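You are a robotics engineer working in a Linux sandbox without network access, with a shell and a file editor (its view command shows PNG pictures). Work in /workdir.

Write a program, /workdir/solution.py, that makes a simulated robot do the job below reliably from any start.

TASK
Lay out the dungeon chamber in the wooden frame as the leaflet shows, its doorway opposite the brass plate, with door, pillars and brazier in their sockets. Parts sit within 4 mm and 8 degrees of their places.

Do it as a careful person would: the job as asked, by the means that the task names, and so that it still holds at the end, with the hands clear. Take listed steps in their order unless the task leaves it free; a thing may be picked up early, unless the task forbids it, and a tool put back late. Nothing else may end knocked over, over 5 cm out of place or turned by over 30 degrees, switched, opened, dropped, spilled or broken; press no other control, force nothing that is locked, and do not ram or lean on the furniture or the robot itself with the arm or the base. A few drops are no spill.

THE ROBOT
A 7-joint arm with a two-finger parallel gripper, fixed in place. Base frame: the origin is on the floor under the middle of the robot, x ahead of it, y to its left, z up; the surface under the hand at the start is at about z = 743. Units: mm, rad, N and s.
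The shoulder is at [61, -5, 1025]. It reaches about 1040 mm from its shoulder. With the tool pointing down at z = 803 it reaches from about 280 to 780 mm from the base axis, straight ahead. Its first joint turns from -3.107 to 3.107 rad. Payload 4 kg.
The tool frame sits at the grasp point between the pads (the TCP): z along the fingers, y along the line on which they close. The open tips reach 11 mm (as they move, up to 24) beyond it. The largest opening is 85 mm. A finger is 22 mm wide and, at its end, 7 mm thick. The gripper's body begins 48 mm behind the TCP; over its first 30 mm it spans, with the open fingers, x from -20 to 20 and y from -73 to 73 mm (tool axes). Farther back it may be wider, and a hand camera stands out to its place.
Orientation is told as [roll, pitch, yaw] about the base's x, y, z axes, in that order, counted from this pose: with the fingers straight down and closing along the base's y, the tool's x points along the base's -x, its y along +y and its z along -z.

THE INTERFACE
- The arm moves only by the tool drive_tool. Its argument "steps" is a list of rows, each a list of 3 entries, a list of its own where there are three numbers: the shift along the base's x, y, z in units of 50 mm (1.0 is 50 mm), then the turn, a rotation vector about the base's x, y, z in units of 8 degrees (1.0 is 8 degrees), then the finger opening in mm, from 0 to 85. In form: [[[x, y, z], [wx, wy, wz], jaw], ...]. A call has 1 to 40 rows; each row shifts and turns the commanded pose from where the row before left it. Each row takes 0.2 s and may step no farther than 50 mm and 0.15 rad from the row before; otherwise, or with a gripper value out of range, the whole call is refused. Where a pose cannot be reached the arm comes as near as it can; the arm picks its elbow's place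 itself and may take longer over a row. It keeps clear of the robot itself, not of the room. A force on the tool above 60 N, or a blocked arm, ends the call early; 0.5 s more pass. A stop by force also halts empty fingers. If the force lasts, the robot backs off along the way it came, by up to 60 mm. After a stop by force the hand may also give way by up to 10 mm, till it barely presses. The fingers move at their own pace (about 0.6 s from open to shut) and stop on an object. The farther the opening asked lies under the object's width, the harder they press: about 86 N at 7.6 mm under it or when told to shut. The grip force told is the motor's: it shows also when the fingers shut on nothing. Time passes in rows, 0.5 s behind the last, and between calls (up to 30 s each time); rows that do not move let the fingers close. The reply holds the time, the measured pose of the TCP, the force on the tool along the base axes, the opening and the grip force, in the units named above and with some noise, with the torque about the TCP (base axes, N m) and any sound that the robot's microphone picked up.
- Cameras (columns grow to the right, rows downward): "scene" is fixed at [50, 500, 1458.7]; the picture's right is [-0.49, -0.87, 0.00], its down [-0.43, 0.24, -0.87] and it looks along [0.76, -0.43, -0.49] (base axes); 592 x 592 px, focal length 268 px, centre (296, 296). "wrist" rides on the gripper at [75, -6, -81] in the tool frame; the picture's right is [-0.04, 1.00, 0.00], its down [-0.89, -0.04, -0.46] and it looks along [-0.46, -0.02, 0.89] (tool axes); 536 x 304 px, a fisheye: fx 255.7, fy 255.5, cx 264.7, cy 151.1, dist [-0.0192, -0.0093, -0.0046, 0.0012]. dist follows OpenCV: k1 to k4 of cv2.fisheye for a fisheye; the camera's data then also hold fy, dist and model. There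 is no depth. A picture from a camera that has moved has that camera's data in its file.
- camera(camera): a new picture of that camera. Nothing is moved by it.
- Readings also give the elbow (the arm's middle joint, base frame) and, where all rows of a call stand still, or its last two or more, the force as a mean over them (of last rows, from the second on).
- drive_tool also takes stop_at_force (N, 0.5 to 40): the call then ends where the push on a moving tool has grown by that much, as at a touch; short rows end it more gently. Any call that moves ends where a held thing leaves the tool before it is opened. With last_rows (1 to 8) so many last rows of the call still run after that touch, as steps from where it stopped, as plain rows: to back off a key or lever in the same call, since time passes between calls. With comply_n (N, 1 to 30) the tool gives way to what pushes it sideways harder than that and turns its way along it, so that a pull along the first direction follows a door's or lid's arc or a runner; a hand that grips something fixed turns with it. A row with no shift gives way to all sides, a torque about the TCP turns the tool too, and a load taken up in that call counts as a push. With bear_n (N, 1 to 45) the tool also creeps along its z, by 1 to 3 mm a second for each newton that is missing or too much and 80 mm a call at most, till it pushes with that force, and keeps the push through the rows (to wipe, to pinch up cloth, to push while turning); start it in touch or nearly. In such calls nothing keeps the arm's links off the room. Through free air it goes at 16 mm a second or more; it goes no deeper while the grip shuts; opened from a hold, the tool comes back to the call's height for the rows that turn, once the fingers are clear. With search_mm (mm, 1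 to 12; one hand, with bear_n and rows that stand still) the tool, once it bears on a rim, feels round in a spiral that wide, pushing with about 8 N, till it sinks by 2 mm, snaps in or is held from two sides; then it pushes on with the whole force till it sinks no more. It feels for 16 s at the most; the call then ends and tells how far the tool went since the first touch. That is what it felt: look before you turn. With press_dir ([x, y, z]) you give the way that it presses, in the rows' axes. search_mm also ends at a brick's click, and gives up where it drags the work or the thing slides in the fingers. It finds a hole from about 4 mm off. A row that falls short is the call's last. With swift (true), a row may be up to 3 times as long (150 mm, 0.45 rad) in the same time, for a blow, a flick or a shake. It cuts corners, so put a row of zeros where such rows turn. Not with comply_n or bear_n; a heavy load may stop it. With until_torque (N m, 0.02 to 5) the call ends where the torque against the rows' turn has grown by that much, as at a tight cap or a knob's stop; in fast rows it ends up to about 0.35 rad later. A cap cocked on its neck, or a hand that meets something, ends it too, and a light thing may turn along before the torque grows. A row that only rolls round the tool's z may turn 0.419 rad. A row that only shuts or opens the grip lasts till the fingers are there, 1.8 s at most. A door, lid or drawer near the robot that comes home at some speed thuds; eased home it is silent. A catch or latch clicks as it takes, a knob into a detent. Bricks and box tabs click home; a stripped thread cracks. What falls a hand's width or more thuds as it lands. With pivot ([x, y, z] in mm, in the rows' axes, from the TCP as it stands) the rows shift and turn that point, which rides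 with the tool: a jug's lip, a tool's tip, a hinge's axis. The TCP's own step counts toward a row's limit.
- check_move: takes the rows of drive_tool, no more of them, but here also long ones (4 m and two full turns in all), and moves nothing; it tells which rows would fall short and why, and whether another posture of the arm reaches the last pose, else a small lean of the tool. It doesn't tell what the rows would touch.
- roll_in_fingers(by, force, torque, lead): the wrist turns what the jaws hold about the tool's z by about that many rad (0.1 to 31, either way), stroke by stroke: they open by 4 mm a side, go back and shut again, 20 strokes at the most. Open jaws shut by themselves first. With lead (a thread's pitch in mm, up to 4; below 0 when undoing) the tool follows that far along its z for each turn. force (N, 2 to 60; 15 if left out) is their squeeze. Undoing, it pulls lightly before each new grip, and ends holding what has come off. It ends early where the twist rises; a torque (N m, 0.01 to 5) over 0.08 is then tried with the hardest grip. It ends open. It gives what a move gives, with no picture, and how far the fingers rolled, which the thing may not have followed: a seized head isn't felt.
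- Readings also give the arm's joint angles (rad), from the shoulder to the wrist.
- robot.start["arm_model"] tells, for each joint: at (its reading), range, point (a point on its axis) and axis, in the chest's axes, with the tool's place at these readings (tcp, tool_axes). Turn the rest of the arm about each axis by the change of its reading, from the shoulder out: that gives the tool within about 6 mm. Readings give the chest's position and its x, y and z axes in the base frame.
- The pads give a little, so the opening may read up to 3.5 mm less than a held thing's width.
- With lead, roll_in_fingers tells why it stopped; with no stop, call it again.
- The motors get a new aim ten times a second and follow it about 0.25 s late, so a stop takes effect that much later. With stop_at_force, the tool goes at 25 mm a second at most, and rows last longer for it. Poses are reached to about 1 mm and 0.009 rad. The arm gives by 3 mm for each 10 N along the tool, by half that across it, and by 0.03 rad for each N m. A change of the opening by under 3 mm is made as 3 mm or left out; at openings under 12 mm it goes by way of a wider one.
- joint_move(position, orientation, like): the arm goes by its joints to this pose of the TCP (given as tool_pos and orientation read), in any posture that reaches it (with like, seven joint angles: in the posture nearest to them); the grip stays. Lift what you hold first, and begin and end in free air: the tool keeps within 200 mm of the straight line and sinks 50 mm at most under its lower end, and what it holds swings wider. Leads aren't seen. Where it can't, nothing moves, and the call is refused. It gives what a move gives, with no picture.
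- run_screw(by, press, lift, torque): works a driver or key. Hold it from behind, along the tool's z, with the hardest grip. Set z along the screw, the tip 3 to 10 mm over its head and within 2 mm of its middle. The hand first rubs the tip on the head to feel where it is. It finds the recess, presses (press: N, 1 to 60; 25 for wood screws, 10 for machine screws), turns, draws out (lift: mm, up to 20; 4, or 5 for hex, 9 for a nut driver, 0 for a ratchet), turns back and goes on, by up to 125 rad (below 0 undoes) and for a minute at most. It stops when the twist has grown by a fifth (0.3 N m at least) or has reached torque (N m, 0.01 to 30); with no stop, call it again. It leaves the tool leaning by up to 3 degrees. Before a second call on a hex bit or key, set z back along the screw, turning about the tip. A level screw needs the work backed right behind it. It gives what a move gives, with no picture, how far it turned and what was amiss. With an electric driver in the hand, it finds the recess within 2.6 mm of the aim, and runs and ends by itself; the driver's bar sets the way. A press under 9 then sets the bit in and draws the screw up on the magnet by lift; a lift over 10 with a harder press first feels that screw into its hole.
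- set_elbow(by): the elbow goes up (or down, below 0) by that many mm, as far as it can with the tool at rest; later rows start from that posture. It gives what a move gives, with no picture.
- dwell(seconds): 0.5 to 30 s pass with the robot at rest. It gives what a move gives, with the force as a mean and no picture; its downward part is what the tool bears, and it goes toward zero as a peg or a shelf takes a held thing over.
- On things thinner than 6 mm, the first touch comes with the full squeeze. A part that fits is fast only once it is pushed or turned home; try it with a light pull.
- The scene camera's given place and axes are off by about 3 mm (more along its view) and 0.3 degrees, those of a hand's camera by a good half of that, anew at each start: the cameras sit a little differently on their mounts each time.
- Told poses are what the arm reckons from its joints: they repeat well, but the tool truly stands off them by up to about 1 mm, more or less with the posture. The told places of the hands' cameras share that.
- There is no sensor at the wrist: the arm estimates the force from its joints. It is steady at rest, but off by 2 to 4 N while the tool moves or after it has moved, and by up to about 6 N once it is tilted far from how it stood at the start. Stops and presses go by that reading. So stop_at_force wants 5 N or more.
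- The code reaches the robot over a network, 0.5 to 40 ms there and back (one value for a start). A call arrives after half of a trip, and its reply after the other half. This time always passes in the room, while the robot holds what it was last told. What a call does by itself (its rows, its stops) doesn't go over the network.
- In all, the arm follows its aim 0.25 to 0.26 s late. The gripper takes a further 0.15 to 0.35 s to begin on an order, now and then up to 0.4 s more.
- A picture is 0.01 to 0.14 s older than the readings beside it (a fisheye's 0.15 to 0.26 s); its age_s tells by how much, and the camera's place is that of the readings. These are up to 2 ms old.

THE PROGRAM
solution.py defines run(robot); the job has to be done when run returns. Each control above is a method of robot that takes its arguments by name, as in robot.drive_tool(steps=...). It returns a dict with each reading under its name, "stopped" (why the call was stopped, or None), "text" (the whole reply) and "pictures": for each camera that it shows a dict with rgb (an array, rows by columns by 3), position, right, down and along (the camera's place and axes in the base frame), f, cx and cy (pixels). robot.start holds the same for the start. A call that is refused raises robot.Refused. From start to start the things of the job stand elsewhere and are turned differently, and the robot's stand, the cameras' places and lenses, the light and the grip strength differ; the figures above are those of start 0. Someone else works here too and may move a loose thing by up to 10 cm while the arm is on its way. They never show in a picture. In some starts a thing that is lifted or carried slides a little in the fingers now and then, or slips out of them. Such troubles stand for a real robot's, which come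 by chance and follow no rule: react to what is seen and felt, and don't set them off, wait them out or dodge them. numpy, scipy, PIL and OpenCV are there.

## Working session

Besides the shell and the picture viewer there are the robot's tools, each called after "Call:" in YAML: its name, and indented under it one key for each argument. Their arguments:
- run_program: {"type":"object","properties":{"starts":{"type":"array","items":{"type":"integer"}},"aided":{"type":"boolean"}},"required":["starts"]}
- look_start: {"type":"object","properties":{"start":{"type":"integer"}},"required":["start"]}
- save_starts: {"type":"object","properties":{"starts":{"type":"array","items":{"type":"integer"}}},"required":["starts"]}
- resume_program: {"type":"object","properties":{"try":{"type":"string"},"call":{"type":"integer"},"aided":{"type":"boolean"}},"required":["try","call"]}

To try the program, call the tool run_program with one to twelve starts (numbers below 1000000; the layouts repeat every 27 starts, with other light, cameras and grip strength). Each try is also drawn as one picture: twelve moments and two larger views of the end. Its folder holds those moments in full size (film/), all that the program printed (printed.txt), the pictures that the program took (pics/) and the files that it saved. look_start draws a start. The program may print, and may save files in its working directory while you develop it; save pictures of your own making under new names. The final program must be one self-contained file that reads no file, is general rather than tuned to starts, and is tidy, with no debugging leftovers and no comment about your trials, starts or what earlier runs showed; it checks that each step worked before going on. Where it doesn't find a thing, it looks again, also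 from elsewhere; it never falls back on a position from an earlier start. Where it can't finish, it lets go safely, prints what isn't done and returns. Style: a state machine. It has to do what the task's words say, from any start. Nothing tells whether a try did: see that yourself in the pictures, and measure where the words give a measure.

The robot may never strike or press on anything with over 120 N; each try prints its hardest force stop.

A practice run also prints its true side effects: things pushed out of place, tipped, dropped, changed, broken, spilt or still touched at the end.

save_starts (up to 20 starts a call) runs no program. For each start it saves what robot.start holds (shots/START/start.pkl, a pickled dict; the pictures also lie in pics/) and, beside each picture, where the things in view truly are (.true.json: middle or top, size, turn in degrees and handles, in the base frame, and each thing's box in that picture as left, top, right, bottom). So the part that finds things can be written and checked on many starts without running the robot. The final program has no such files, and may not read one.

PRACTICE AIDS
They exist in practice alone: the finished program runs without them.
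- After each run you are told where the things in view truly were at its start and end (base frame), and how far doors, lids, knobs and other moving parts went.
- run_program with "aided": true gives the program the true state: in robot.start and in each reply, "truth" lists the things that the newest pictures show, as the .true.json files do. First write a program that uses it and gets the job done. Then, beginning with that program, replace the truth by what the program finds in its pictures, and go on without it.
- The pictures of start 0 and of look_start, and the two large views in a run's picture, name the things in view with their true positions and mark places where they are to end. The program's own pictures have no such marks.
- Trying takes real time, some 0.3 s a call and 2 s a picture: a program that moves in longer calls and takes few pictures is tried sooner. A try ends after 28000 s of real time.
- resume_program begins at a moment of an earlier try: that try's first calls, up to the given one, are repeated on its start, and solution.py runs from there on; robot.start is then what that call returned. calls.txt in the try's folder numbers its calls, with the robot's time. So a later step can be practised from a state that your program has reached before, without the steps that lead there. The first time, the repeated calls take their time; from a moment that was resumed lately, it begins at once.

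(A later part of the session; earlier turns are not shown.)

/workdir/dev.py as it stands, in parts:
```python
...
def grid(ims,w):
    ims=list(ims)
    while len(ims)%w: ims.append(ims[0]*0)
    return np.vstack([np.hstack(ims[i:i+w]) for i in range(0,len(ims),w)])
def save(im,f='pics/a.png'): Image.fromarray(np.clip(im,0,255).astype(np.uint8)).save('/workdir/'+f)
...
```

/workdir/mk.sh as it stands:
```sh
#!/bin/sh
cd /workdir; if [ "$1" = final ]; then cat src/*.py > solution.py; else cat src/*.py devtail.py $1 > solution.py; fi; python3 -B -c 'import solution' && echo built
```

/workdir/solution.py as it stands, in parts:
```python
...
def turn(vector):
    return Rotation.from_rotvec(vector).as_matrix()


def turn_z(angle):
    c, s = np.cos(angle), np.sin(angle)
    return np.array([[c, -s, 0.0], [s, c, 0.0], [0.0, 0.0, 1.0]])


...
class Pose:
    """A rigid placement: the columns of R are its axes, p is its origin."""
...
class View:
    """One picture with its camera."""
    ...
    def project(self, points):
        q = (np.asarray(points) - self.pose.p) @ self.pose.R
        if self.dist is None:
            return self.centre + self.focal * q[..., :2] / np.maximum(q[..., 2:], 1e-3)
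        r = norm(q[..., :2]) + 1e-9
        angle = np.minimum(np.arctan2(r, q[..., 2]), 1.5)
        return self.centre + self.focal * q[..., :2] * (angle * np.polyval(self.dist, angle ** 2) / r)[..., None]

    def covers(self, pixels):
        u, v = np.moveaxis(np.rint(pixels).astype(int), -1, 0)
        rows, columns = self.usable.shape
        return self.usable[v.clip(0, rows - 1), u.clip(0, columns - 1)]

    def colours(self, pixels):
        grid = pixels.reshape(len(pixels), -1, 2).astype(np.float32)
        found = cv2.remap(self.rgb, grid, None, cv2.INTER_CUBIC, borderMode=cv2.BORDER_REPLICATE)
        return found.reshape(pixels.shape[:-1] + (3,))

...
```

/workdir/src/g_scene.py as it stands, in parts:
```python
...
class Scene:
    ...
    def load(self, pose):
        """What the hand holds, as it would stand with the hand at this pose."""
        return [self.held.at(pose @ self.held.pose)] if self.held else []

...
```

```bash
cd /workdir && sed -n 60,100p runs/052_start233/trace.txt | cut -c1-200; python3 - <<'E'
import pickle
st,C=pickle.load(open('runs/052_start233/rec.pkl','rb'))
for i in range(56,63):
    n,k,x=C[i]; print(i+1,n,{a:(b if a!='steps' else len(b)) for a,b in k.items()}); print('   ',x['text'][:700].replace('\n',' | '))
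print(C[59][1]['steps'])
E
cat src/e_arm.py
```

```text
AIM [blue banner tile] call 58 t 135 cpu 59
     held q0.76/0.77 d [ 0.  -0.5 -0. ] [ 0.2  0.1 -0. ] err [-0.1  1.1  0. ] yaw -0.2 tilt 0/0
     see frame True q0.72 d [0.2 0.3 0.5] [0.1 0.  0.1] err [-0.2  0.6  0.2] yaw -0.3 tilt 0/0
   !! stop 60 stopped in row 3: the force on the tool passed its limit at 60 N (the readings are from after the stop); the commanded pose is now the measured one 
     move 6.0 False stopped off [ 0.2 -1.  15.8] F [-0.5 -0.2 -0.3]
     move 6.0 True  off [ 0.3  0.  -0.5] F [-1.3  0.   0.7]
LOST [blue banner tile] call 61 t 140 cpu 59
SEARCH [blue banner tile] call 62 t 142 cpu 59
     see blue banner tile True q0.48  err [-0.   0.2 -1.2] yaw -0.0 tilt 1/0
     see well tile True q0.75 d [-0.3 -0.2  0.8] [0.  0.1 0.1] err [-0.7  1.1  0.2] yaw -0.6 tilt 0/0
     see frame True q0.64 d [0.2 0.4 0.1] [ 0.   0.  -0.1] err [-0.   1.   0.1] yaw -0.2 tilt 0/0
     see red banner tile True q0.74 d [-0.2 -0.1 -0. ] [ 0.  -0.   0.4] err [-0.3  1.3 -0.3] yaw -0.7 tilt 0/0
PLAN [blue banner tile] call 68 t 154 cpu 115
     cost 0.0 width 10.0 hold [19.5  5.1 38.8] stopover None q [ 0.3  1.   0.   1.1 -0.   1.   0.4] tilt 1
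INSPECT [blue banner tile] call 68 t 154 cpu 115
     see frame True q0.71 d [0.6 0.2 0.3] [ 0.1  0.  -0.1] err [-0.3  0.4 -0.1] yaw -0.2 tilt 0/0
     see frame True q0.71 d [-0.  0. -0.] [ 0.  -0.   0.1] err [-0.3  0.5 -0.1] yaw -0.2 tilt 0/0
     see red banner tile True q0.74 d [-0.1  0.1 -0. ] [-0.1  0.  -0.5] err [-0.6  0.9 -0.5] yaw -0.2 tilt 0/0
NEXT_STEP [blue banner tile] call 74 t 194 cpu 116
PLAN [blue banner tile] call 74 t 194 cpu 116
     cost 0.0 width 10.0 hold [19.5  5.2 38.8] stopover None q [0.3 1.  0.  1.1 0.  1.1 0.4] tilt 1
APPROACH [blue banner tile] call 74 t 194 cpu 116
     see blue banner tile True q0.63 d [-0.5 -0.9 -0.6] [ 0.  -0.2  0.3] err [-0.9  0.6 -0.6] yaw -0.3 tilt 0/0
TAKE [blue banner tile] call 76 t 199 cpu 117
     move 6.0 True  off [ 0.2 -0.2 -0.1] F [-0.6 -0.7  0.4]
     see blue banner tile True q0.74 d [ 0.2  0.6 -0.3] [-0.  -0.  -0.3] err [-0.4  0.3 -0.3] yaw 0.0 tilt 0/0
     jaw 3.0 -> 10.5 36.7
CARRY [blue banner tile] call 79 t 205 cpu 117
AIM [blue banner tile] call 81 t 208 cpu 117
     held q0.76/0.76 d [ 0.3 -0.4 -0. ] [ 0.1 -0.5 -0.3] err [-0.6  0.4 -0.1] yaw -0.1 tilt 1/1
     see frame True q0.73 d [-0.2 -0.1 -0.3] [-0.  -0.1 -0. ] err [-0.5  0.5  0.2] yaw -0.2 tilt 0/0
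     move 6.0 True  off [ 0.1 -0.3 -0.3] F [-1.1  1.2  0.4]
AIM [blue banner tile] call 83 t 212 cpu 117
     held q0.77/0.77 d [-0.4 -0.  -0.1] [-0.   0.2 -0.1] err [-1.2  0.4  0.5] yaw 0.5 tilt 0/0
     see frame True q0.73 d [ 0.2 -0.4 -0.2] [0. 0. 0.] err [-0.4  0.9  0.5] yaw -0.2 tilt 0/0
LOWER [blue banner tile] call 84 t 212 cpu 118
     move 6.0 True  off [-0.3  0.7  0.5] F [-0.8  0.1  0.5]
     move 6.0 False stopped off [ 0.8  0.7 20.2] F [-0.2 -0.6 -0.3]
     offset [-3.1 -1.2  0.2] F [-0.2 -0.6 -0.3] misses
PRESS [blue banner tile] call 86 t 216 cpu 118
     offset [-3.1 -0.9  0.1] F [1.3 1.  3.4] misses
57 drive_tool {'steps': 7}
    clock: 132.7 | tool_pos: [529.7, -22.1, 881.7] | orientation: [0.002, -0.004, 3.086] | force: [2.1, -1.2, -0.3] | moment: [0.06, 0.22, 0.02] | width: 10.5 | grip_force: 36.2 | joint angles: [-0.202, 0.571, -0.234, 1.663, 0.159, 0.929, -0.147] | elbow: [280.8, -51.2, 1380.0] | joints allow a turn about the tool's z of: [4.014, -4.014] | chest position: [0.0, -0.0, 1024.7] | chest axes: [[1.0, 0.0, 0.0], [0.0, 1.0, 0.0], [0.0, 0.0, 1.0]]
58 drive_tool {'steps': 7}
    clock: 134.8 | tool_pos: [671.8, 166.4, 878.6] | orientation: [-0.002, 0.002, -2.866] | force: [0.2, 0.1, 0.5] | moment: [0.11, 0.05, 0.12] | width: 10.1 | grip_force: 36.1 | joint angles: [0.147, 0.937, -0.295, 0.949, 0.246, 1.283, -0.119] | elbow: [394.8, 44.1, 1274.8] | joints allow a turn about the tool's z of: [3.316, -3.491] | chest position: [0.0, -0.0, 1024.7] | chest axes: [[1.0, 0.0, 0.0], [0.0, 1.0, 0.0], [0.0, 0.0, 1.0]]
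59 camera {'camera': 'wrist'}
    taken
60 drive_tool {'steps': 4, 'stop_at_force': 6.0}
    clock: 138.2 | tool_pos: [669.3, 166.1, 833.1] | orientation: [-0.002, 0.002, -2.866] | force: [-0.5, -0.2, -0.3] | moment: [-0.09, -0.13, 0.01] | width: 10.5 | grip_force: 0.0 | joint angles: [0.145, 0.976, -0.284, 1.021, 0.253, 1.173, -0.131] | elbow: [405.1, 44.0, 1262.1] | joints allow a turn about the tool's z of: [3.316, -3.491] | chest position: [0.0, -0.0, 1024.7] | chest axes: [[1.0, 0.0, 0.0], [0.0, 1.0, 0.0], [0.0, 0.0, 1.0]] | stops so far: 1, the hardest at 60 N | stopped in row 3: the force on the tool passed its limit at 60 N (the readings are from after the stop); the commanded pose is now the measured one
61 drive_tool {'steps': 2, 'stop_at_force': 6.0}
    clock: 140.0 | tool_pos: [669.4, 167.1, 816.8] | orientation: [0.003, -0.005, -2.866] | force: [-1.3, 0.0, 0.7] | moment: [0.0, -0.15, 0.03] | width: 3.6 | grip_force: 0.1 | joint angles: [0.152, 1.0, -0.276, 1.025, 0.257, 1.154, -0.136] | elbow: [410.0, 48.1, 1253.9] | joints allow a turn about the tool's z of: [3.491, -3.491] | chest position: [0.0, -0.0, 1024.7] | chest axes: [[1.0, 0.0, 0.0], [0.0, 1.0, 0.0], [0.0, 0.0, 1.0]] | stops so far: 1, the hardest at 60 N
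62 drive_tool {'steps': 5}
    clock: 141.6 | tool_pos: [669.1, 166.8, 868.1] | orientation: [0.003, -0.005, -2.866] | force: [0.5, 0.4, 1.6] | moment: [-0.14, 0.15, 0.03] | width: 3.6 | grip_force: 0.0 | joint angles: [0.154, 0.944, -0.281, 0.967, 0.241, 1.264, -0.122] | elbow: [397.1, 46.0, 1272.9] | joints allow a turn about the tool's z of: [3.316, -3.491] | chest position: [0.0, -0.0, 1024.7] | chest axes: [[1.0, 0.0, 0.0], [0.0, 1.0, 0.0], [0.0, 0.0, 1.0]] | stops so far: 1, the hardest at 60 N
63 drive_tool {'steps': 18}
    clock: 145.7 | tool_pos: [650.3, 208.6, 888.0] | orientation: [0.002, -0.003, 1.34] | force: [0.4, 1.3, -0.7] | moment: [-0.16, 0.06, 0.03] | width: 84.8 | grip_force: 0.0 | joint angles: [0.407, 0.887, 0.169, 0.991, -0.141, 1.274, -2.059] | elbow: [362.0, 123.9, 1290.0] | joints allow a turn about the tool's z of: [1.222, -5.585] | chest position: [0.0, -0.0, 1024.7] | chest axes: [[1.0, 0.0, 0.0], [0.0, 1.0, 0.0], [0.0, 0.0, 1.0]] | stops so far: 1, the hardest at 60 N
[[[-0.05407256782900504, 0.013050234310312589, 0.0014920821613486623], [-0.023184103274996835, 0.006930076512544454, -0.010218333812080739], 3.041846219793067], [[0.0, 0.0, -0.6134904891787539], [4.207571074228225e-17, -2.382322093383345e-22, -5.756256166313696e-17], 3.041846219793067], [[0.0, 0.0, -0.6134904891787539], [4.207571074228225e-17, -2.382322093383345e-22, -5.756256166313696e-17], 3.041846219793067], [[0.0, 0.0, 0.0], [8.41514214845645e-17, -4.76464418676669e-22, -1.1512512332627392e-16], 3.041846219793067]]


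# ---------------------------------------------------------------- the arm

TOOL_DOWN = np.diag([-1.0, 1.0, -1.0])
CAMERA_OUTWARD = np.diag([1.0, -1.0, -1.0])
LOWEST_JOINTS = np.array([-2.0, 0.1, -1.0, 0.2, -1.6, 0.25, -2.9])
HIGHEST_JOINTS = np.array([2.0, 2.1, 1.0, 2.45, 1.6, 2.0, 2.9])
STILL = np.zeros(3)
TOUCH, PUSH = 6.0, 10.0
GIVE = 0.4  # mm for each newton


def hand_axes(heading, lean=0.0):
    """Tool axes with the camera on the side of the heading; with a lean above 0 the fingers point that way too."""
    return turn_z(heading) @ turn_y(-lean) @ CAMERA_OUTWARD


def heading_and_tilt(axes):
    """Splits tool axes into a turn about the vertical and a tilt that follows it."""
    R = axes @ CAMERA_OUTWARD
    heading = np.arctan2(R[1, 0] - R[0, 1], R[0, 0] + R[1, 1])
    return heading, turn_vector(R @ turn_z(-heading))


class Arm:
    """Moves the tool and keeps the last readings."""

    def __init__(self, robot):
        self.robot = robot
        start = robot.start
        model = start["arm_model"]
        chest = Pose(np.array(start["chest axes"]).T, start["chest position"])
        joints = chest(model["point"])
        self.shoulder = np.r_[joints[0, :2], joints[1, 2]]
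        self.upper_arm, self.forearm = norm(joints[3] - joints[1]), norm(joints[5] - joints[3])
        self.span = self.upper_arm + self.forearm - 12
        self.hand_length = norm(chest(model["tcp"]) - joints[5])
        self.jaw = min(85.0, start["width"])
        self._note(start)
        self.aim = self.pose

    def _note(self, reply):
        self.pose = Pose(Rotation.from_euler("xyz", reply["orientation"]).as_matrix() @ TOOL_DOWN, reply["tool_pos"])
        self.joints = np.array(reply["joint angles"])
        self.width = reply["width"]
        self.force = np.array(reply["force"])
        self.stopped = bool(reply.get("stopped"))

    def wrist(self, pose):
        return pose.p - pose.R[:, 2] * self.hand_length - self.shoulder

    def bearing(self, pose):
        x, y, _ = self.wrist(pose)
        return np.arctan2(y, x)

    def posture(self, pose):
        """The joint angles for a pose within the arm's span, with the elbow up."""
        wrist, a, b = self.wrist(pose), self.upper_arm, self.forearm
        elbow = np.arccos(np.clip((wrist @ wrist - a * a - b * b) / (2 * a * b), -1, 1))
        shoulder = np.arctan2(norm(wrist[:2]), wrist[2]) - np.arctan2(b * np.sin(elbow), a + b * np.cos(elbow))
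        R = (turn_z(self.bearing(pose)) @ turn_y(shoulder + elbow)).T @ pose.R
        return np.array([self.bearing(pose), shoulder, 0, elbow, -np.arctan2(R[1, 2], R[0, 2]),
                         np.arccos(np.clip(R[2, 2], -1, 1)), np.arctan2(R[2, 1], R[2, 0])])

    def reaches(self, pose):
        if norm(self.wrist(pose)) > self.span:
            return False
        joints = self.posture(pose)
        return bool(np.all((LOWEST_JOINTS < joints) & (joints < HIGHEST_JOINTS)))

    def is_twisted(self):
        return np.abs(self.joints - self.posture(self.pose))[:6].max() > 1.0

    def untwist(self):
        """Takes the elbow-up posture at the present pose, if the joints can go there."""
        orientation = Rotation.from_matrix(self.pose.R @ TOOL_DOWN).as_euler("xyz")
        with contextlib.suppress(self.robot.Refused):
            self._note(self.robot.joint_move(position=self.pose.p.tolist(), orientation=orientation.tolist(),
                                             like=self.posture(self.pose).tolist()))
            self.aim = self.pose

    def eased(self, pose):
        """The pose, with the hand leaning outward as far as the arm's length requires."""
        for _ in range(10):
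            wrist = self.wrist(pose)
            if norm(wrist) <= self.span:
                break
            lean = (norm(wrist) - self.span + 1) / self.hand_length
            pose = pose.turned(lean * unit(np.cross(wrist, UP)), pose.p)
        return pose

    def _wound_heading(self, pose, joints):
        """The pose's heading, counted on through as much of a turn as the joints have made."""
        roughly = self.bearing(pose) + joints[6] + joints[4] * np.cos(joints[5])
        return roughly + wrap(heading_and_tilt(pose.R)[0] - roughly)

    def line(self, goal):
        """Poses on the straight way to the goal, turning the way that the last joint allows."""
        tilt, goal_tilt = heading_and_tilt(self.pose.R)[1], heading_and_tilt(goal.R)[1]
        heading = self._wound_heading(self.pose, self.joints)
        swing = self._wound_heading(goal, self.posture(goal)) - heading
        if abs(wrap(swing)) < 0.2 and norm(goal.p[:2] - self.pose.p[:2]) < 60:
            swing = wrap(swing)
        count = int(max(norm(goal.p - self.pose.p) / 40, (abs(swing) + norm(goal_tilt - tilt)) / 0.13)) + 1
        return [Pose(turn(tilt + (goal_tilt - tilt) * t) @ hand_axes(heading + swing * t),
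                     self.pose.p + (goal.p - self.pose.p) * t) for t in np.arange(1, count + 1) / count]

    def follow(self, poses, pace=45.0, **options):
        """Drives through the poses, making up for what the last move missed; tells whether the last one was reached."""
        poses = [self.eased(pose) for pose in poses]
        rows = []
        for a, b in zip([self.aim] + poses, poses + poses[-1:]):
            shift, swing = b.p - a.p, turn_vector(b.R @ a.R.T)
            count = int(max(norm(shift) / pace, norm(swing) / 0.145)) + 1
            rows += count * [self._row(shift / count, swing / count)]
        for first in range(0, len(rows), 40):
            reply = self.robot.drive_tool(steps=rows[first:first + 40], **options)
            self._note(reply)
            if self.stopped or "out of reach" in reply["text"]:
                self.aim = self.pose
                return False
        self.aim = poses[-1]
        if norm(self.pose.p - self.aim.p) > 2 and unit(self.pose.p - self.aim.p) @ self.force > 7:
            self.stopped = True
            return False
        too_small_to_mend = norm(turn_vector(self.aim.R @ self.pose.R.T)) < 0.007
        self.aim = Pose(self.aim.R if too_small_to_mend else self.pose.R, self.pose.p)
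        return True

    def move(self, goal, **options):
        return self.follow(self.line(goal), **options)

    def descend(self, poses, pace=45.0):
        """Drives down through the poses; tells whether the way was free. The force is an estimate: it feels twice."""
        if self.follow(poses, pace, stop_at_force=TOUCH):
            return True
        rest = [pose for pose in poses[:-1] if pose.p[2] < self.pose.p[2]]
        return self.follow(rest + poses[-1:], pace, stop_at_force=TOUCH)

    def bear(self, force, shift=STILL, wiggle=0.0):
        """Pushes straight down with that force while it shifts and turns to and fro, and goes on pushing."""
        rows = [self._row(shift)] + [self._row(STILL, k * wiggle * UP) for k in (1, -1, -1, 1)]
        self._note(self.robot.drive_tool(steps=rows, bear_n=force, press_dir=[0, 0, -1]))
        self.aim = self.pose.shifted(-GIVE * force * UP)

    def back_off(self):
        self.move(self.pose.shifted(-40 * self.pose.R[:, 2]), pace=12)

    def set_jaw(self, opening):
        self.jaw = float(np.clip(opening, 0, 85))
        self._note(self.robot.drive_tool(steps=3 * [self._row()]))

    def _row(self, shift=STILL, swing=STILL):
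        return [(shift / 50).tolist(), (np.degrees(swing) / 8).tolist(), self.jaw]
```

```bash
cd /workdir && grep -H -o 'stop [0-9]* stopped in row [0-9]*: the force on the tool passed its limit at [0-9]* N' runs/*/trace.txt; ls runs/*/trace.txt | wc -l; cat src/c_vision.py src/d_search.py
```

```text
runs/052_start233/trace.txt:stop 60 stopped in row 3: the force on the tool passed its limit at 60 N
162


# ---------------------------------------------------------------- pictures

# For each material: log(red/green), log(blue/green), log(brightness against the table's), and their spreads.
MATERIALS = {
    "paving": (0.0, 0.04, -0.55, 0.06, 0.07, 0.55), "wall": (0.0, 0.03, -0.65, 0.06, 0.08, 0.5),
    "mat": (-0.03, 0.07, -0.6, 0.1, 0.12, 0.3), "iron": (0.03, 0.0, -1.3, 0.12, 0.2, 0.55),
    "sand": (0.05, -0.14, -0.2, 0.07, 0.11, 0.45), "wood": (0.24, -0.17, -0.75, 0.13, 0.2, 0.45),
    "brass": (0.17, -0.56, -0.4, 0.15, 0.3, 0.5), "flame": (0.52, -0.72, -0.65, 0.25, 0.36, 0.5),
    "red": (0.85, -0.05, -0.85, 0.4, 0.35, 0.7), "blue": (-0.27, 0.6, -0.7, 0.35, 0.3, 0.7),
    "water": (-0.9, 0.15, -0.7, 0.45, 0.2, 0.5), "paper": (0.02, -0.03, 0.1, 0.08, 0.09, 0.3),
    "ink": (0.01, 0.05, -0.8, 0.15, 0.15, 0.4)}
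CHANNELS = {name: 8 + i for i, name in enumerate(MATERIALS)}
BORDER = 60
SHADOW = 20.0


def likeness(tones, material):
    model = np.array(MATERIALS[material], np.float32)
    return np.exp(-0.5 * (((tones - model[:3]) / model[3:]) ** 2).sum(-1))


class View:
    """One picture with its camera."""

    def __init__(self, picture, mount=Pose(), in_the_way=()):
        self.rgb = np.ascontiguousarray(picture["rgb"], np.float32)
        self.told = Pose(np.stack([picture[k] for k in ("right", "down", "along")], 1), picture["position"])
        self.seat(mount)
        self.focal = np.array([picture["f"], picture.get("fy", picture["f"])])
        self.centre = np.array([picture["cx"], picture["cy"]]) - 0.5
        self.dist = np.r_[np.asarray(picture["dist"])[::-1], 1.0] if "dist" in picture else None
        labels, _ = ndimage.label(self.rgb.max(2) <= 2)
        corners = [k for k in labels[[0, 0, -1, -1], [0, -1, 0, -1]] if k]
        self.usable = ndimage.binary_erosion(~np.isin(labels, corners), iterations=4)
        self.clear, self.in_the_way = self.usable, []
        self.block(in_the_way)
        self.level = np.log(np.percentile(self.rgb[self.clear], 75, axis=0) + 8)
        self.cast = self.level - self.level.mean() - [0.1, 0.02, -0.12]
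        self.grain = np.percentile(np.sqrt(np.abs(self.slopes()))[self.clear], 35)

    def seat(self, mount):
        """Corrects the camera's told place by how it really sits on its mount."""
        self.pose = self.told @ mount

    def block(self, things):
        """Notes things that ride with the camera and hide part of this picture."""
        self.in_the_way += things
        self.clear = self.clear & ~self.outline(things)

    def project(self, points):
        q = (np.asarray(points) - self.pose.p) @ self.pose.R
        if self.dist is None:
            return self.centre + self.focal * q[..., :2] / np.maximum(q[..., 2:], 1e-3)
        r = norm(q[..., :2]) + 1e-9
        angle = np.minimum(np.arctan2(r, q[..., 2]), 1.5)
        return self.centre + self.focal * q[..., :2] * (angle * np.polyval(self.dist, angle ** 2) / r)[..., None]

    def covers(self, pixels):
        u, v = np.moveaxis(np.rint(pixels).astype(int), -1, 0)
        rows, columns = self.usable.shape
        return self.usable[v.clip(0, rows - 1), u.clip(0, columns - 1)]

    def colours(self, pixels):
        grid = pixels.reshape(len(pixels), -1, 2).astype(np.float32)
        found = cv2.remap(self.rgb, grid, None, cv2.INTER_CUBIC, borderMode=cv2.BORDER_REPLICATE)
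        return found.reshape(pixels.shape[:-1] + (3,))

    def tones(self, colours):
        """Colours in the terms of MATERIALS, without the warm tint that the table lends to shade."""
        t = (np.log(colours.clip(0) + 8) - self.level.mean() - self.cast).astype(np.float32)
        light = t.mean(-1)
        return np.stack([t[..., 0] - t[..., 1] + 0.05 * light, t[..., 2] - t[..., 1] - 0.12 * light, light], -1)

    def likeness_at(self, points, material):
        """How like the material each point looks. In the shadow of the fingers it may be darker by any amount."""
        tones = self.tones(self.colours(self.project(points)))
        for tips in self.in_the_way[:1]:
            shaded = tips.distance(points) < SHADOW
            tones[shaded, 2] = tones[shaded, 2].clip(MATERIALS[material][2])
        return likeness(tones, material)

    def slopes(self):
        """The colour gradient of each pixel, squared as a complex number."""
        smooth = cv2.GaussianBlur(2 * np.sqrt(self.rgb + 20), (0, 0), 0.8)
        dx, dy = (cv2.Sobel(smooth, cv2.CV_32F, *order, scale=0.125) for order in ((1, 0), (0, 1)))
        return ((dx + 1j * dy) ** 2).sum(2)

    def outline(self, things):
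        mask = np.zeros(self.rgb.shape[:2], np.uint8)
        for thing in things:
            for solid in thing.shape.solids:
                points = np.vstack([solid.points, [(e[0] + e[1]) / 2 for e in solid.edges]])
                pixels = np.rint(self.project(thing.to_room(points))).clip(-4000, 4000).astype(np.int32)
                cv2.fillConvexPoly(mask, cv2.convexHull(pixels), 1)
        return cv2.dilate(mask, np.ones((5, 5), np.uint8)) > 0

    def evidence(self, explained, blur):
        """Maps of edges in eight directions, of each material, and last of all that is not plain table."""
        slopes = self.slopes()
        fresh = self.clear & ~self.outline(explained)
        slopes = fresh * slopes / (np.abs(slopes) + (3 * self.grain) ** 2 + 0.02)
        maps = [cv2.GaussianBlur((slopes * np.exp(-0.25j * np.pi * k)).real, (0, 0), blur) for k in range(8)]
        tones = self.tones(cv2.GaussianBlur(self.rgb, (0, 0), 1))
        maps += [np.where(fresh, likeness(tones, material), 0.3) for material in MATERIALS]
        maps.append(cv2.GaussianBlur(np.abs(slopes) ** 2, (0, 0), 7))
        return np.pad((np.array(maps) * 100).astype(np.int8), ((0, 0), (BORDER, BORDER), (BORDER, BORDER)))


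class Thing:
    """A shape at a place in the room."""

    def __init__(self, kind, shape, pose, scale):
        self.kind, self.shape, self.pose, self.scale = kind, shape, pose, scale

    def at(self, pose):
        return Thing(self.kind, self.shape, pose, self.scale)

    def to_room(self, points):
        return self.pose(np.asarray(points) * self.scale)

    def to_own(self, points):
        return (np.asarray(points) - self.pose.p) @ self.pose.R / self.scale

    @property
    def middle(self):
        return self.to_room(self.shape.middle)

    @property
    def radius(self):
        return self.shape.radius * self.scale

    def distance(self, points):
        return self.shape.distances(self.to_own(points)).min(1) * self.scale

    def hides(self, points, eye, margin):
        sight = unit(points - eye)
        to_middle = self.middle - eye
        near = norm(to_middle - sight * (sight @ to_middle)[:, None]) < self.radius + margin
        hidden = np.zeros(len(points), bool)
        if near.any():
            hidden[near] = self.shape.hides(self.to_own(points[near]), self.to_own(eye), margin)
        return hidden


def in_sight(view, points, others):
    seen = view.covers(view.project(points))
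    for other in view.in_the_way + list(others):
        seen &= ~other.hides(points, view.pose.p, 1.0)
    return seen


class EdgeMatch:
    """For each visible edge piece of a thing: how far off (pixels) the picture shows it, and how clearly."""

    def __init__(self, view, thing, others, reach):
        shape = thing.shape
        index = shape.edges_seen(thing.to_own(view.pose.p))
        points = thing.to_room(shape.points[index])
        half = shape.spans[index] @ thing.pose.R.T * thing.scale / 2
        span = view.project(points + half) - view.project(points - half)
        keep = in_sight(view, points, others) & (norm(span) > 1.0)
        self.hidden_length = norm(span[~keep]).sum()
        self.index, self.points, span = index[keep], points[keep], span[keep]
        self.length, self.along = norm(span), unit(span)
        self.pixels = view.project(self.points)
        self.across = self.along[:, ::-1] * [1, -1]
        moved = view.project(self.points[:, None] + 0.1 * np.eye(3)) - self.pixels[:, None]
        self.gain = np.einsum("nkj,nj->nk", moved, self.across) / 0.1
        self.offset = self.contrast = self.weight = np.zeros(0)
        if keep.any():
            self._measure(view, span, shape.is_joint[self.index], reach)

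    def _measure(self, view, span, is_joint, reach):
        steps = np.arange(-reach - 3, reach + 3.1, 0.5)
        along = np.linspace(-0.36, 0.36, 5)[:, None, None] * span[:, None, None]
        profile = view.colours(self.pixels[:, None, None] + along + steps[:, None] * self.across[:, None, None]).mean(1)
        level = profile.mean(2)
        strength = norm(profile[:, 6:-4] - profile[:, 4:-6])
        before, here, after = level[:, :-10], level[:, 5:-5], level[:, 10:]
        valley = np.minimum(before, after) * 0.5 + (before + after) * 0.25 - here
        strength[is_joint] = valley[is_joint].clip(0)
        steps = steps[5:-5]
        relative = strength / np.sqrt(here.clip(0) + 20)
        peak = (strength[:, 1:-1] >= strength[:, :-2]) & (strength[:, 1:-1] > strength[:, 2:])
        merit = peak * (np.minimum(relative, 1.5 + 0.1 * relative) * np.exp(-(steps / reach) ** 2))[:, 1:-1]
        row, best = np.arange(len(span)), merit.argmax(1) + 1
        a, b, c = strength[row, best - 1], strength[row, best], strength[row, best + 1]
        self.offset = steps[best] + 0.25 * ((c - a) / np.maximum(2 * b - a - c, 1e-6)).clip(-1, 1)
        self.contrast = relative[row, best] * peak[row, best - 1]
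        self.weight = self.contrast ** 2 / (self.contrast ** 2 + 0.5) * np.minimum(self.length / 8, 1)
        self.weight *= np.where(self.neighbours(self) > 1, 0.1, 1.0)

    def neighbours(self, match):
        """For each piece: how many pieces of that match lie so close beside it that they blur into one."""
        between = match.pixels[None] - self.pixels[:, None]
        aside, ahead = (np.abs(np.einsum("ijk,ik->ij", between, way)) for way in (self.across, self.along))
        parallel = np.abs(self.across @ match.across.T) > 0.9
        return (parallel & (aside < 2.5) & (ahead < 0.3 * (self.length[:, None] + match.length))).sum(1)

    def pose_rows(self, about):
        return np.hstack([self.gain, np.cross(self.points - about, self.gain)])


def solve_robustly(rows, matches, reach, stiffness, moved):
    """One least-squares step, held back by springs, in which matches that stay far off lose their say."""
    offsets, weights = np.hstack([m.offset for m in matches]), np.hstack([m.weight for m in matches])
    step = np.zeros(len(moved))
    for width in reach * np.array([0.8, 0.56, 0.4, 0.4]):
        w = weights / (1 + ((offsets - rows @ step) / width) ** 2) ** 2
        step = np.linalg.solve(rows.T @ (rows * w[:, None]) + np.diag(stiffness ** 2),
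                               rows.T @ (w * offsets) - stiffness ** 2 * moved)
    return step


def fit(thing, views, others, freedom, reaches=(5, 3, 2, 2), about=None):
    """Moves a thing onto its edges in the pictures.

    freedom tells how far it may plausibly shift (mm) and turn (rad) along the axes of the pose 'about'.
    """
    about = about or Pose(p=thing.middle)
    axes = np.kron(np.eye(2), about.R)
    stiffness, moved = 0.7 / np.array(freedom), np.zeros(6)
    for reach in reaches:
        matches = [EdgeMatch(view, thing, others, reach) for view in views]
        rows = np.vstack([m.pose_rows(about.p) for m in matches]) @ axes
        step = solve_robustly(rows, matches, reach, stiffness, moved)
        moved += step
        thing = thing.at(thing.pose.turned(about.R @ step[3:], about.p).shifted(about.R @ step[:3]))
        about = about.shifted(about.R @ step[:3])
    return thing


def calibrate(frame, views, height_freedom, reaches):
    """Fits the frame's place and size together with the camera's seat on its mount, which it returns."""
    stiffness = 1 / np.r_[1.0, 1.0, 2.5, [0.0025] * 3, 10, 10, height_freedom, 0.3, 0.1]
    moved, mount = np.zeros(len(stiffness)), Pose()
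    for view in views:
        view.seat(mount)
    for reach in reaches:
        matches = [EdgeMatch(view, frame, [], reach) for view in views]
        rows = [np.c_[-m.pose_rows(view.pose.p) @ np.kron(np.eye(2), view.pose.R),
                      m.pose_rows(frame.pose.p)[:, [0, 1, 2, 5]],
                      ((m.points - frame.pose.p) * m.gain).sum(1) / frame.scale] for view, m in zip(views, matches)]
        step = solve_robustly(np.vstack(rows), matches, reach, stiffness, moved)
        moved += step
        mount = Pose(turn(moved[3:6]), moved[:3])
        frame.pose = Pose(turn_z(step[9]) @ frame.pose.R, frame.pose.p + step[6:9])
        frame.scale += step[10]
        for view in views:
            view.seat(mount)
    return mount


# ---------------------------------------------------------------- finding things

def agreement(thing, views, others, their_edges=None):
    """How well (0 to 1) the pictures show the thing at its pose.

    Given the others' edges in each view, the test is stricter: only those edges count that nothing but this thing
    explains, and a single picture counts for less.
    """
    edges, colours, weights = [], {}, []
    for view in views:
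        match = EdgeMatch(view, thing, others, 3)
        if match.length.sum() < 40:
            continue
        clearness = match.contrast ** 2 / (match.contrast ** 2 + (3 * view.grain) ** 2 + 0.02)
        allowed = np.maximum(0.8, 0.55 * norm(match.gain))
        if their_edges:
            clearness *= sum(map(match.neighbours, their_edges[view])) == 0
            clearness *= match.length.sum() / (match.length.sum() + match.hidden_length) * min(1, 0.7 * len(views))
        edges.append(np.average(clearness * np.exp(-(match.offset / allowed) ** 2), weights=match.length))
        weights.append(match.length.sum())
        index = thing.shape.spots_seen(thing.to_own(view.pose.p))
        index = index[in_sight(view, thing.to_room(thing.shape.spots[index]), others)]
        for material in set(thing.shape.spot_materials[index]):
            spots = thing.shape.spots[index[thing.shape.spot_materials[index] == material]]
            colours.setdefault(material, []).extend(view.likeness_at(thing.to_room(spots), material))
    if not edges or not colours:
        return 0.0
    colour = np.average([np.mean(c) for c in colours.values()], weights=[len(c) ** 0.5 for c in colours.values()])
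    return np.average(edges, weights=weights) * min(1.0, 2.5 * colour) ** 0.5


def best_fit(guesses, views, others, freedom, about=None, their_edges=None):
    """Fits each guess; returns the agreement and the fit that the pictures bear out best, in doubt the first."""
    results = []
    for guess in guesses:
        near = views_of(guess.middle, views, 4) or views[-1:]
        thing = fit(guess, near, others, freedom, (5, 4, 3, 2, 2), about)
        results.append((agreement(thing, near, others, their_edges), thing))
    return max(results, key=lambda entry: entry[0] + 0.03 * (entry is results[0]), default=(0.0, None))


def views_of(point, views, count):
    """The nearest views with a clear sight of the point."""
    def clear(view):
        pixel = view.project(point)
        return view.covers(pixel) and view.clear[round(pixel[1]), round(pixel[0])]
    return sorted(filter(clear, views), key=lambda view: norm(view.pose.p - point))[:count]


class Search:
    """Tries a thing at many places and turns against what the known things leave unexplained in some pictures."""

    def __init__(self, views, known, blur=1.0):
        self.views = views
        self.maps = {view: view.evidence(known, blur) for view in views}

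    def busy(self, point):
        views = views_of(point, self.views, 3)
        levels = [self.maps[view][-1][tuple(np.rint(view.project(point))[::-1].astype(int) + BORDER)] for view in views]
        return np.median(levels) if levels else 0

    def candidates(self, thing, middles, turns, step):
        """For a square of ten steps round each of the middles: the best score, and the thing as it stands for it."""
        shifts = step * np.array([(x - 4.5, y - 4.5, 0) for x in range(10) for y in range(10)])
        found = []
        for middle in middles:
            views = views_of(middle, self.views, 3)
            if views:
                scores = sum(self._scores(view, thing, middle, turns, shifts) for view in views) / (len(views) + 0.3)
                i, j = np.unravel_index(scores.argmax(), scores.shape)
                origin = middle + shifts[j] - turns[i] @ thing.shape.middle * thing.scale
                found.append((scores[i, j], thing.at(Pose(turns[i], origin))))
        return found

    def _scores(self, view, thing, middle, turns, shifts):
        shape, maps = thing.shape, self.maps[view]
        aspects = [shape.aspect(shape.middle + eye) for eye in (view.pose.p - middle) @ turns]
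        edges, spots = (np.array(part) for part in zip(*aspects))
        place = turns.transpose(0, 2, 1) * thing.scale
        points = middle + (np.hstack([shape.points[edges], shape.spots[spots]]) - shape.middle) @ place
        pixels = view.project(points)
        count = edges.shape[1]
        span = view.project(points[:, :count] + 0.1 * shape.spans[edges] @ place) - pixels[:, :count]
        direction = np.rint(np.arctan2(span[..., 0], -span[..., 1]) * 8 / np.pi).astype(int) % 8
        channel = np.hstack([direction, np.array([CHANNELS[m] for m in shape.spot_materials])[spots]])
        _, rows, columns = maps.shape
        cells = (np.rint(pixels).astype(int) + BORDER).clip(0, [columns - 1, rows - 1]) @ [1, columns]
        moves = np.rint(view.project(middle + shifts) - view.project(middle)).astype(int) @ [1, columns]
        values = maps.take((channel * rows * columns + cells)[..., None] + moves, mode="clip")
        return values[:, :count].mean(1, dtype=np.float32) + 0.4 * values[:, count:].mean(1, dtype=np.float32)


def likeliest(candidates, count):
    return [thing for _, thing in sorted(candidates, key=lambda entry: -entry[0])[:count]]


def square(middle, reach):
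    return middle[:2] - reach, middle[:2] + reach


def lattice(low, high, pitch, z):
    xs, ys = (np.arange(low[i], high[i] + 1, pitch) for i in (0, 1))
    return np.array([(x, y, z) for x in xs for y in ys])


def yaws(first, last, count, rest=np.eye(3)):
    return np.array([turn_z(angle) @ rest for angle in np.linspace(first, last, count, endpoint=False)])


def look_alikes(kind, pose):
    """All poses in which a part of that kind looks as it does in this one."""
    return [pose @ Pose(R) for R in yaws(0, 2 * np.pi, SYMMETRY[kind])]


def frame_candidates(search, scales, origins, turns, step):
    """For each size the pose that suits the frame best, the most likely first."""
    frames = [Thing("frame", SHAPES["frame"], Pose(), scale) for scale in scales]
    found = [search.candidates(frame, origins + frame.middle, turns, step) for frame in frames]
    return likeliest([max(entries, key=lambda entry: entry[0]) for entries in found if entries], len(scales))


def spot_frame(views, table, scales):
    """The frame's rough place, or None."""
    origins = lattice((400, -300), (820, 420), 60, table)
    return next(iter(frame_candidates(Search(views, [], 3.0), scales, origins, yaws(0, np.pi, 36), 6)), None)


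def measure_frame(rough, views, height_doubt):
    """The frame's agreement, its exact place and size, and the camera's seat, from views all round it."""
    heights = rough.pose.p[2] + np.arange(-height_doubt, height_doubt + 1, 6)
    origins = np.vstack([lattice(*square(rough.pose.p, 12), 24, z) for z in heights])
    turns = yaws(rough.pose.yaw - 0.1, rough.pose.yaw + 0.125, 9)
    results = [(0.0, None, Pose())]
    for frame in frame_candidates(Search(views, [], 1.5), np.arange(0.88, 1.13, 0.02), origins, turns, 2.4)[:5]:
        mount = calibrate(frame, views, height_doubt + 0.01, (5, 4, 3, 2, 2))
        results.append((agreement(frame, views, []), frame, mount))
    return max(results, key=lambda entry: entry[0])


def with_plate_in_front(frame, views, others):
    """The frame turned so that its brass plate lies toward -y; None if neither long side shows one."""
    brass = []
    for side in (-1, 1):
        spots = frame.to_room([(x, side * y, RIM) for x in range(-33, 34, 6) for y in (81, 84, 87)])
        tones = np.vstack([v.tones(v.colours(v.project(spots)))[in_sight(v, spots, others)] for v in views])
        brass.append(np.median(tones @ [-1, -1, 1]) if len(tones) else np.nan)
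    if not abs(brass[0] - brass[1]) > 0.25:
        return None
    return frame if brass[0] > brass[1] else frame.at(frame.pose @ Pose(turn_z(np.pi)))


def find_leaflet(views, frame, table):
    """The room that the leaflet takes up on its stand, or None."""
    search = Search(views, [frame], 5.0)
    found = []
    for scale in (0.93, 0.97, 1.01, 1.05):
        leaflet = Thing("leaflet", SHAPES["leaflet"], Pose(), scale)
        middles = lattice((820, -350), (1120, 450), 100, table + leaflet.middle[2])
        found += likeliest(search.candidates(leaflet, middles, yaws(-2.1, -1.0, 22), 10), 1)
    fitted = [fit(leaflet, views, [frame], [20, 20, 0.1, 0.001, 0.001, 0.1], (10, 7, 4, 3)) for leaflet in found]
    best = max(fitted, key=lambda leaflet: agreement(leaflet, views, [frame]), default=None)
    return best and Thing("leaflet", LEAFLET_STAND, best.pose, best.scale)


@functools.lru_cache(maxsize=None)
def resting_poses(kind):
    """The different ways in which a part can lie on a level top, over the origin; the upright one first."""
    shape = SHAPES[kind]
    points = np.random.default_rng(0).uniform(shape.low, shape.high, (20000, 3))
    centre = points[shape.distances(points).min(1) < 0].mean(0)
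    hull = Solid(shape.corners)
    planes = hull.planes
    heights = -planes[:, :3] @ centre - planes[:, 3]
    areas = norm(np.cross(*np.diff(hull.triangles, axis=1).swapaxes(0, 1))) / 2
    rests = [Pose()]
    for i in np.argsort(heights):
        down = planes[i, :3]
        balanced = (heights - heights[i] * planes[:, :3] @ down).min() > -0.01
        broad = areas[hull.normals @ down > 0.999].sum() > 0.42 * heights[i] ** 2
        new = all((yaws(0, 2 * np.pi, SYMMETRY[kind]) @ down @ rest.R[2]).min() > -0.94 for rest in rests)
        if balanced and broad and new:
            R = Rotation.align_vectors([-UP], [down])[0].as_matrix()
            rests.append(Pose(R, np.r_[-(R @ shape.middle)[:2], -planes[i, 3]]))
    return sorted(rests, key=lambda rest: rest.tilt)
```

```bash
cd /workdir && cat src/f_grasps.py
```

```text
# ---------------------------------------------------------------- taking hold

# A place where a part can be pinched: its middle, the line on which the fingers close, the width there, how far the
# tips should go past it, and a cost. What costs ROUGH or more only serves to fetch a part nearer or to stand it up.
Grip = namedtuple("Grip", "point closing width depth cost")
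# One way to use a grip; the hold is the hand's pose in the part's axes.
Grasp = namedtuple("Grasp", "hold width opening cost")
ROUGH = 10
X, Y, Z = np.eye(3)
ALL_ROUND = [turn_z(k * np.pi / 4) @ X for k in range(4)]


def banner_grips(m):
    return [Grip((-19 * m, 5, 34), X, 9.8, 20, 0), Grip((5 * m, 43.4, 34), Y, 10.6, 20, 2),
            Grip((-19 * m, -35, 34), X, 9.8, 20, ROUGH), Grip((0, -38, 4.5), X, 2 * SHORT, 12, ROUGH + 4),
            Grip((0, 38, 4.5), X, 2 * SHORT, 12, ROUGH + 4)]


def slab_grips(*places):
    return [Grip((x, 0, 4.5), Y, 2 * SHORT, 12, ROUGH + 4) for x in places]


GRIPS = {
    "frame": [Grip((x, -83.5, RIM), Y, 15.3, 4.6, x / 25) for x in (0, 25)],
    "red": banner_grips(1),
    "blue": banner_grips(-1),
    "doorway": [Grip((34, 19, 34), Y, 9.8, 20, 0), Grip((36.6, 19, 34), X, 24.4, 18, ROUGH),
                Grip((-34, 19, 34), Y, 9.8, 20, 0), Grip((-36.6, 19, 34), X, 24.4, 18, ROUGH),
                Grip((0, -14, 4.5), Z, PAVING, 12, ROUGH), *slab_grips(0)],
    "dais": [Grip((0, 0, 22), Y, 29.8, 8, 0), Grip((0, 0, 22), X, 43.8, 8, 1), *slab_grips(38, -38),
             *[Grip((40 * m, 14 * n, 4.5), Z, PAVING, 12, ROUGH) for m in (1, -1) for n in (1, -1)]],
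    "well": [Grip((-44, 0, 34), X, 9.8, 20, 0), Grip((6, 0, 22), Y, 34, 10.5, 2), *slab_grips(38, -38)],
    "stair": [Grip((20, 0, 28), Y, 32, 15, 0), Grip((33, 0, 35), X, 31.6, 3, ROUGH), *slab_grips(38, -38),
              *[Grip((-34, 14 * n, 4.5), Z, PAVING, 12, ROUGH) for n in (1, -1)]],
    "door": [Grip((0, 0, 44), Y, 9.7, 20, 0), Grip((0, 0, 28), X, 44, 16, ROUGH),
             Grip((0, 0, 29), Z, 58.2, 8, ROUGH + 8)],
    "pillar": [*[Grip((0, 0, z), line, 17.7, 19, cost) for line in (X, Y) for z, cost in ((51.8, 0), (5, ROUGH + 4))],
               *[Grip((0, 0, 29), line, 14.7, 10, ROUGH + 4) for line in ALL_ROUND],
               Grip((0, 0, 28), Z, 56, 8, ROUGH + 8)],
    "brazier": [*[Grip((0, 0, 27), line, 22.9, 17, k % 2) for k, line in enumerate(ALL_ROUND)],
                *[Grip((0, 0, 6), line, 18, 8, ROUGH + 4) for line in (X, Y)],
                Grip((0, 0, 22.5), Z, 45, 8, ROUGH + 20)]}


def hand(pose, opening):
    return [Thing("fingers", fingers(round(opening)), pose, 1.0), Thing("hand", HAND_BACK, pose, 1.0)]


def clearance(things, others):
    """About how near (mm) any of the things comes to any of the others."""
    gaps = [first.distance(second.to_room(second.shape.points)).min()
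            for a, b in itertools.product(things, others) if norm(a.middle - b.middle) < a.radius + b.radius + 20
            for first, second in ((a, b), (b, a))]
    return min(gaps, default=20.0)


def lowest(things):
    return min(thing.to_room(thing.shape.corners)[:, 2].min() for thing in things)


def highest(thing):
    return thing.to_room(thing.shape.corners)[:, 2].max()


def lowered(thing, level):
    """The thing, moved straight down or up till its lowest point is at that level."""
    return thing.at(thing.pose.shifted((level - lowest([thing])) * UP))


def grasps(part):
    """Ways to take a part as it lies, the best first."""
    found, down = [], -part.pose.R[2]
    for grip, side in itertools.product(GRIPS[part.kind], (1, -1)):
        closing, width = side * grip.closing, grip.width * part.scale
        if abs(closing @ down) > 0.8:
            continue
        across = unit(np.cross(closing, down))
        upright = np.stack([across, closing, np.cross(across, closing)], 1)
        depths = np.linspace(2, grip.depth * part.scale, 5)
        for lean in np.arange(-7, 8) * 0.13:
            R = upright @ turn_y(lean)
            camera_dip = max(0, R[:, 0] @ down - 0.45)
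            tilt_cost = 22 * abs(lean) + 10 * (closing @ down) ** 2 + 80 * camera_dip
            for depth, aside, room in itertools.product(depths, (0, 5, -5, 8, -8), (14, 7)):
                hold = Pose(R, part.scale * np.array(grip.point) + R @ [aside, 0, depth - tip_reach(width)])
                cost = grip.cost + tilt_cost + 8 * (1 - depth / depths[-1]) + abs(aside) + 14 - room
                found.append(Grasp(hold, width, width + room, round(cost, 2)))
    return sorted(found, key=lambda grasp: grasp.cost)


class Planner:
    """Chooses grasps that the arm reaches and that leave the hand clear of everything else."""

    def __init__(self, arm, table, obstacles, seats, spots, failed_holds):
        self.arm, self.table, self.obstacles, self.seats, self.spots = arm, table, obstacles, seats, spots
        self.failed_holds = failed_holds
        self.reaches, self.has_room = map(functools.lru_cache(maxsize=None), (self._reaches, self._has_room))

    def _reaches(self, part, grasp):
        pose = part.pose @ grasp.hold
        return self.arm.reaches(pose.shifted(50 * UP)) and self.arm.reaches(pose)

    def _has_room(self, part, grasp):
        tips, back = hand(part.pose @ grasp.hold, grasp.opening)
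        return (lowest([tips]) > self.table + 2 and lowest([back]) > self.table + 12
                and clearance([tips, back], [part]) > 1.5
                and clearance([tips], self.obstacles) > 1.5 and clearance([back], self.obstacles) > 12)

    def _untried(self, part, grasp):
        pose = part.pose @ grasp.hold
        return all(norm(pose.p - old.p) > 7 or norm(turn_vector(pose.R @ old.R.T)) > 0.2 for old in self.failed_holds)

    def suits(self, grasp, part, there, most_lean):
        return (there.pose.R[2] @ grasp.hold.R[:, 2] < -np.cos(most_lean)
                and self.reaches(part, grasp) and self._reaches(there, grasp) and self._untried(part, grasp)
                and self.has_room(part, grasp) and self._has_room(there, grasp))

    def direct(self, part):
        """A grasp with which the part can go straight into one of the seats, and that seat's number; or None."""
        def twist(option):
            return sum(self.arm.posture(pose @ option[0].hold)[6] ** 2 for pose in (part.pose, self.seats[option[1]]))
        for _, equals in itertools.groupby(grasps(part), key=lambda grasp: grasp.cost):
            options = [(grasp, seat) for grasp in equals if grasp.cost < ROUGH for seat in range(len(self.seats))]
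            for grasp, seat in sorted(options, key=twist):
                if self.suits(grasp, part, part.at(self.seats[seat]), 0.45):
                    return grasp, seat
        return None

    def serves_seat(self, part):
        """Whether any grasp at all can hold the part in its seat."""
        return not self.seats or bool(self.direct(part.at(self.seats[0])))

    def stopover(self, part):
        """A grasp and a pose on the table, nearer, more upright or turned, from which the part can go on; or None."""
        return self._step_up(part) or self._resting(part, part.pose.tilt + 0.8)

    def parking(self, part, grasp):
        """A pose on the table in which a part that is held with this grasp can be left; or None."""
        places = self._put_down(part, part.pose.tilt + 0.1)
        return next((there.pose for there in places if self.suits(grasp, there, there, 0.95)), None)

    def _step_up(self, part):
        return self._resting(part, max(part.pose.tilt - 0.3, 0)) or self._tipping(part)

    def _resting(self, part, most_tilt):
        """A stopover in which the part rests, tilted by no more than that."""
        for grasp, there in self._moves(part, self._put_down(part, most_tilt)):
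            if self._step_up(there) if there.pose.tilt else not self.seats or self.direct(there):
                return grasp, there.pose
        return None

    def _tipping(self, part):
        """A stopover for a tile that lies face down: it is stood on an edge, at a slant from which it tips upright."""
        if part.pose.tilt < 1.9:
            return None
        edge = max((X, -X, Y, -Y), key=lambda axis: np.cross(part.pose.R[2], Z) @ axis + 0.1 * axis[1])
        slants = [lowered(part.at(Pose(turn(slant * edge))), 0).pose for slant in (0.4, 0.7, 1.0, 1.3)]
        return next(((grasp, there.pose) for grasp, there in self._moves(part, self._on_spots(part, slants))), None)

    def _moves(self, part, places):
        """Each of the places that the part can be brought to, with the best grasp for that."""
        ways = grasps(part)
        for there in places:
            if grasp := next((grasp for grasp in ways if self.suits(grasp, part, there, 0.95)), None):
                yield grasp, there

    def _put_down(self, part, most_tilt):
        """The part, in each way in which it can be put on a free spot."""
        rests = [max(look_alikes(part.kind, rest), key=lambda pose: pose.R[2] @ part.pose.R[2])
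                 for rest in resting_poses(part.kind) if rest.tilt <= most_tilt]
        return self._on_spots(part, [Pose(rest.R, rest.p * part.scale) for rest in rests])

    def _on_spots(self, part, poses):
        for pose, spot, eighths in itertools.product(poses, self.spots, (0, 1, -1, 2, -2, 3, -3, 4)):
            yield part.at(Pose(turn_z(part.pose.yaw + eighths * np.pi / 4), spot) @ pose)
```

```bash
cd /workdir && cat leaf2.py; ./mk.sh final; awk 'length>120' solution.py | wc -l; wc -l solution.py; python3 - <<'E'
import ast,re,collections
src=open('/workdir/solution.py').read(); t=ast.parse(src)
names=set()
for n in ast.walk(t):
    if isinstance(n,(ast.FunctionDef,ast.ClassDef)): names.add(n.name)
    elif isinstance(n,ast.Name) and isinstance(n.ctx,ast.Store): names.add(n.id)
    elif isinstance(n,ast.Attribute) and isinstance(n.ctx,ast.Store): names.add(n.attr)
    elif isinstance(n,ast.alias): names.add(n.asname or n.name)
    elif isinstance(n,ast.arg): names.add(n.arg)
c=collections.Counter(re.findall(r'\w+',src))
print([n for n in names if c[n]<2])
E
grep -n -i -E 'truth|open\(|pickle|debug|trial|start [0-9]' solution.py; grep -n 'print(' solution.py
```

```text
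from dev import *
ims=[]
for s in (6,):
    L=pickle.load(open(f'runs/007_start{s}/log.pkl','rb')); l=[l for l in L if l['tag']=='leaf'][0]; t=[t for t in l['truth'] if t['name']=='leaflet'][0]
    v=View(l['pic']); tl=.61
    P=Pose(turn_z(np.radians(t['yaw']))@turn([np.pi/2-tl,0,0]),t['centre']); k=t['size'][0]/420
    U,V=np.meshgrid(np.arange(-230,230,.5),np.arange(175,-175,-.5))
    ims.append(v.colours(v.project(P(np.stack([U,V,U*0],-1)*k))))
save(grid(ims,1))
built
0
1909 solution.py
['__matmul__']
1461:                print("A move was refused:", refusal)
1895:        print("The chamber is laid out.")
1899:        print("Not done:", ", ".join(missing) or "the last check of the chamber")
```

```bash
cd /workdir && cp solution.py bak/final_053.py && cat > leaf3.py <<'E'
from dev import *
import glob
ims=[];names=[]
for r in sorted(glob.glob('runs/0*/rec.pkl')):
    try: st,C=pickle.load(open(r,'rb'))
    except Exception as e: continue
    for n,k,x in C[:45]:
        if n!='camera' or 'wrist' not in x['pictures'] or not x.get('truth'): continue
        p=x['pictures']['wrist']
        T=[t for t in x['truth'] if t['name']=='leaflet']
        if not T or p['along'][0]<0.2: continue
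        t=T[0]; v=View(p); tl=.61
        P=Pose(turn_z(np.radians(t['yaw']))@turn([np.pi/2-tl,0,0]),t['centre']); kk=t['size'][0]/420
        U,V=np.meshgrid(np.arange(-210,210,1.),np.arange(160,-160,-1.))
        px=v.project(P(np.stack([U,V,U*0],-1)*kk))
        im=v.colours(px)*v.covers(px)[...,None]; ims.append(im); names.append(r); break
print(len(ims))
pickle.dump((names,ims),open('/tmp/leafs.pkl','wb'))
save(grid(ims[-12:],4))
E
python3 leaf3.py; grep -n "def save" -A4 dev.py
```

```text
159
13:def save(im,f='pics/a.png'): Image.fromarray(np.clip(im,0,255).astype(np.uint8)).save('/workdir/'+f)
14-def overlay(v,things,centre=None,half=None,n=390,others=()):
15-    if centre is None: centre=things[0].middle
16-    if half is None: half=things[0].radius*1.1
17-    c=v.project(centre); k=n/(2*half*v.focal[0]/norm(centre-v.pose.p))
```

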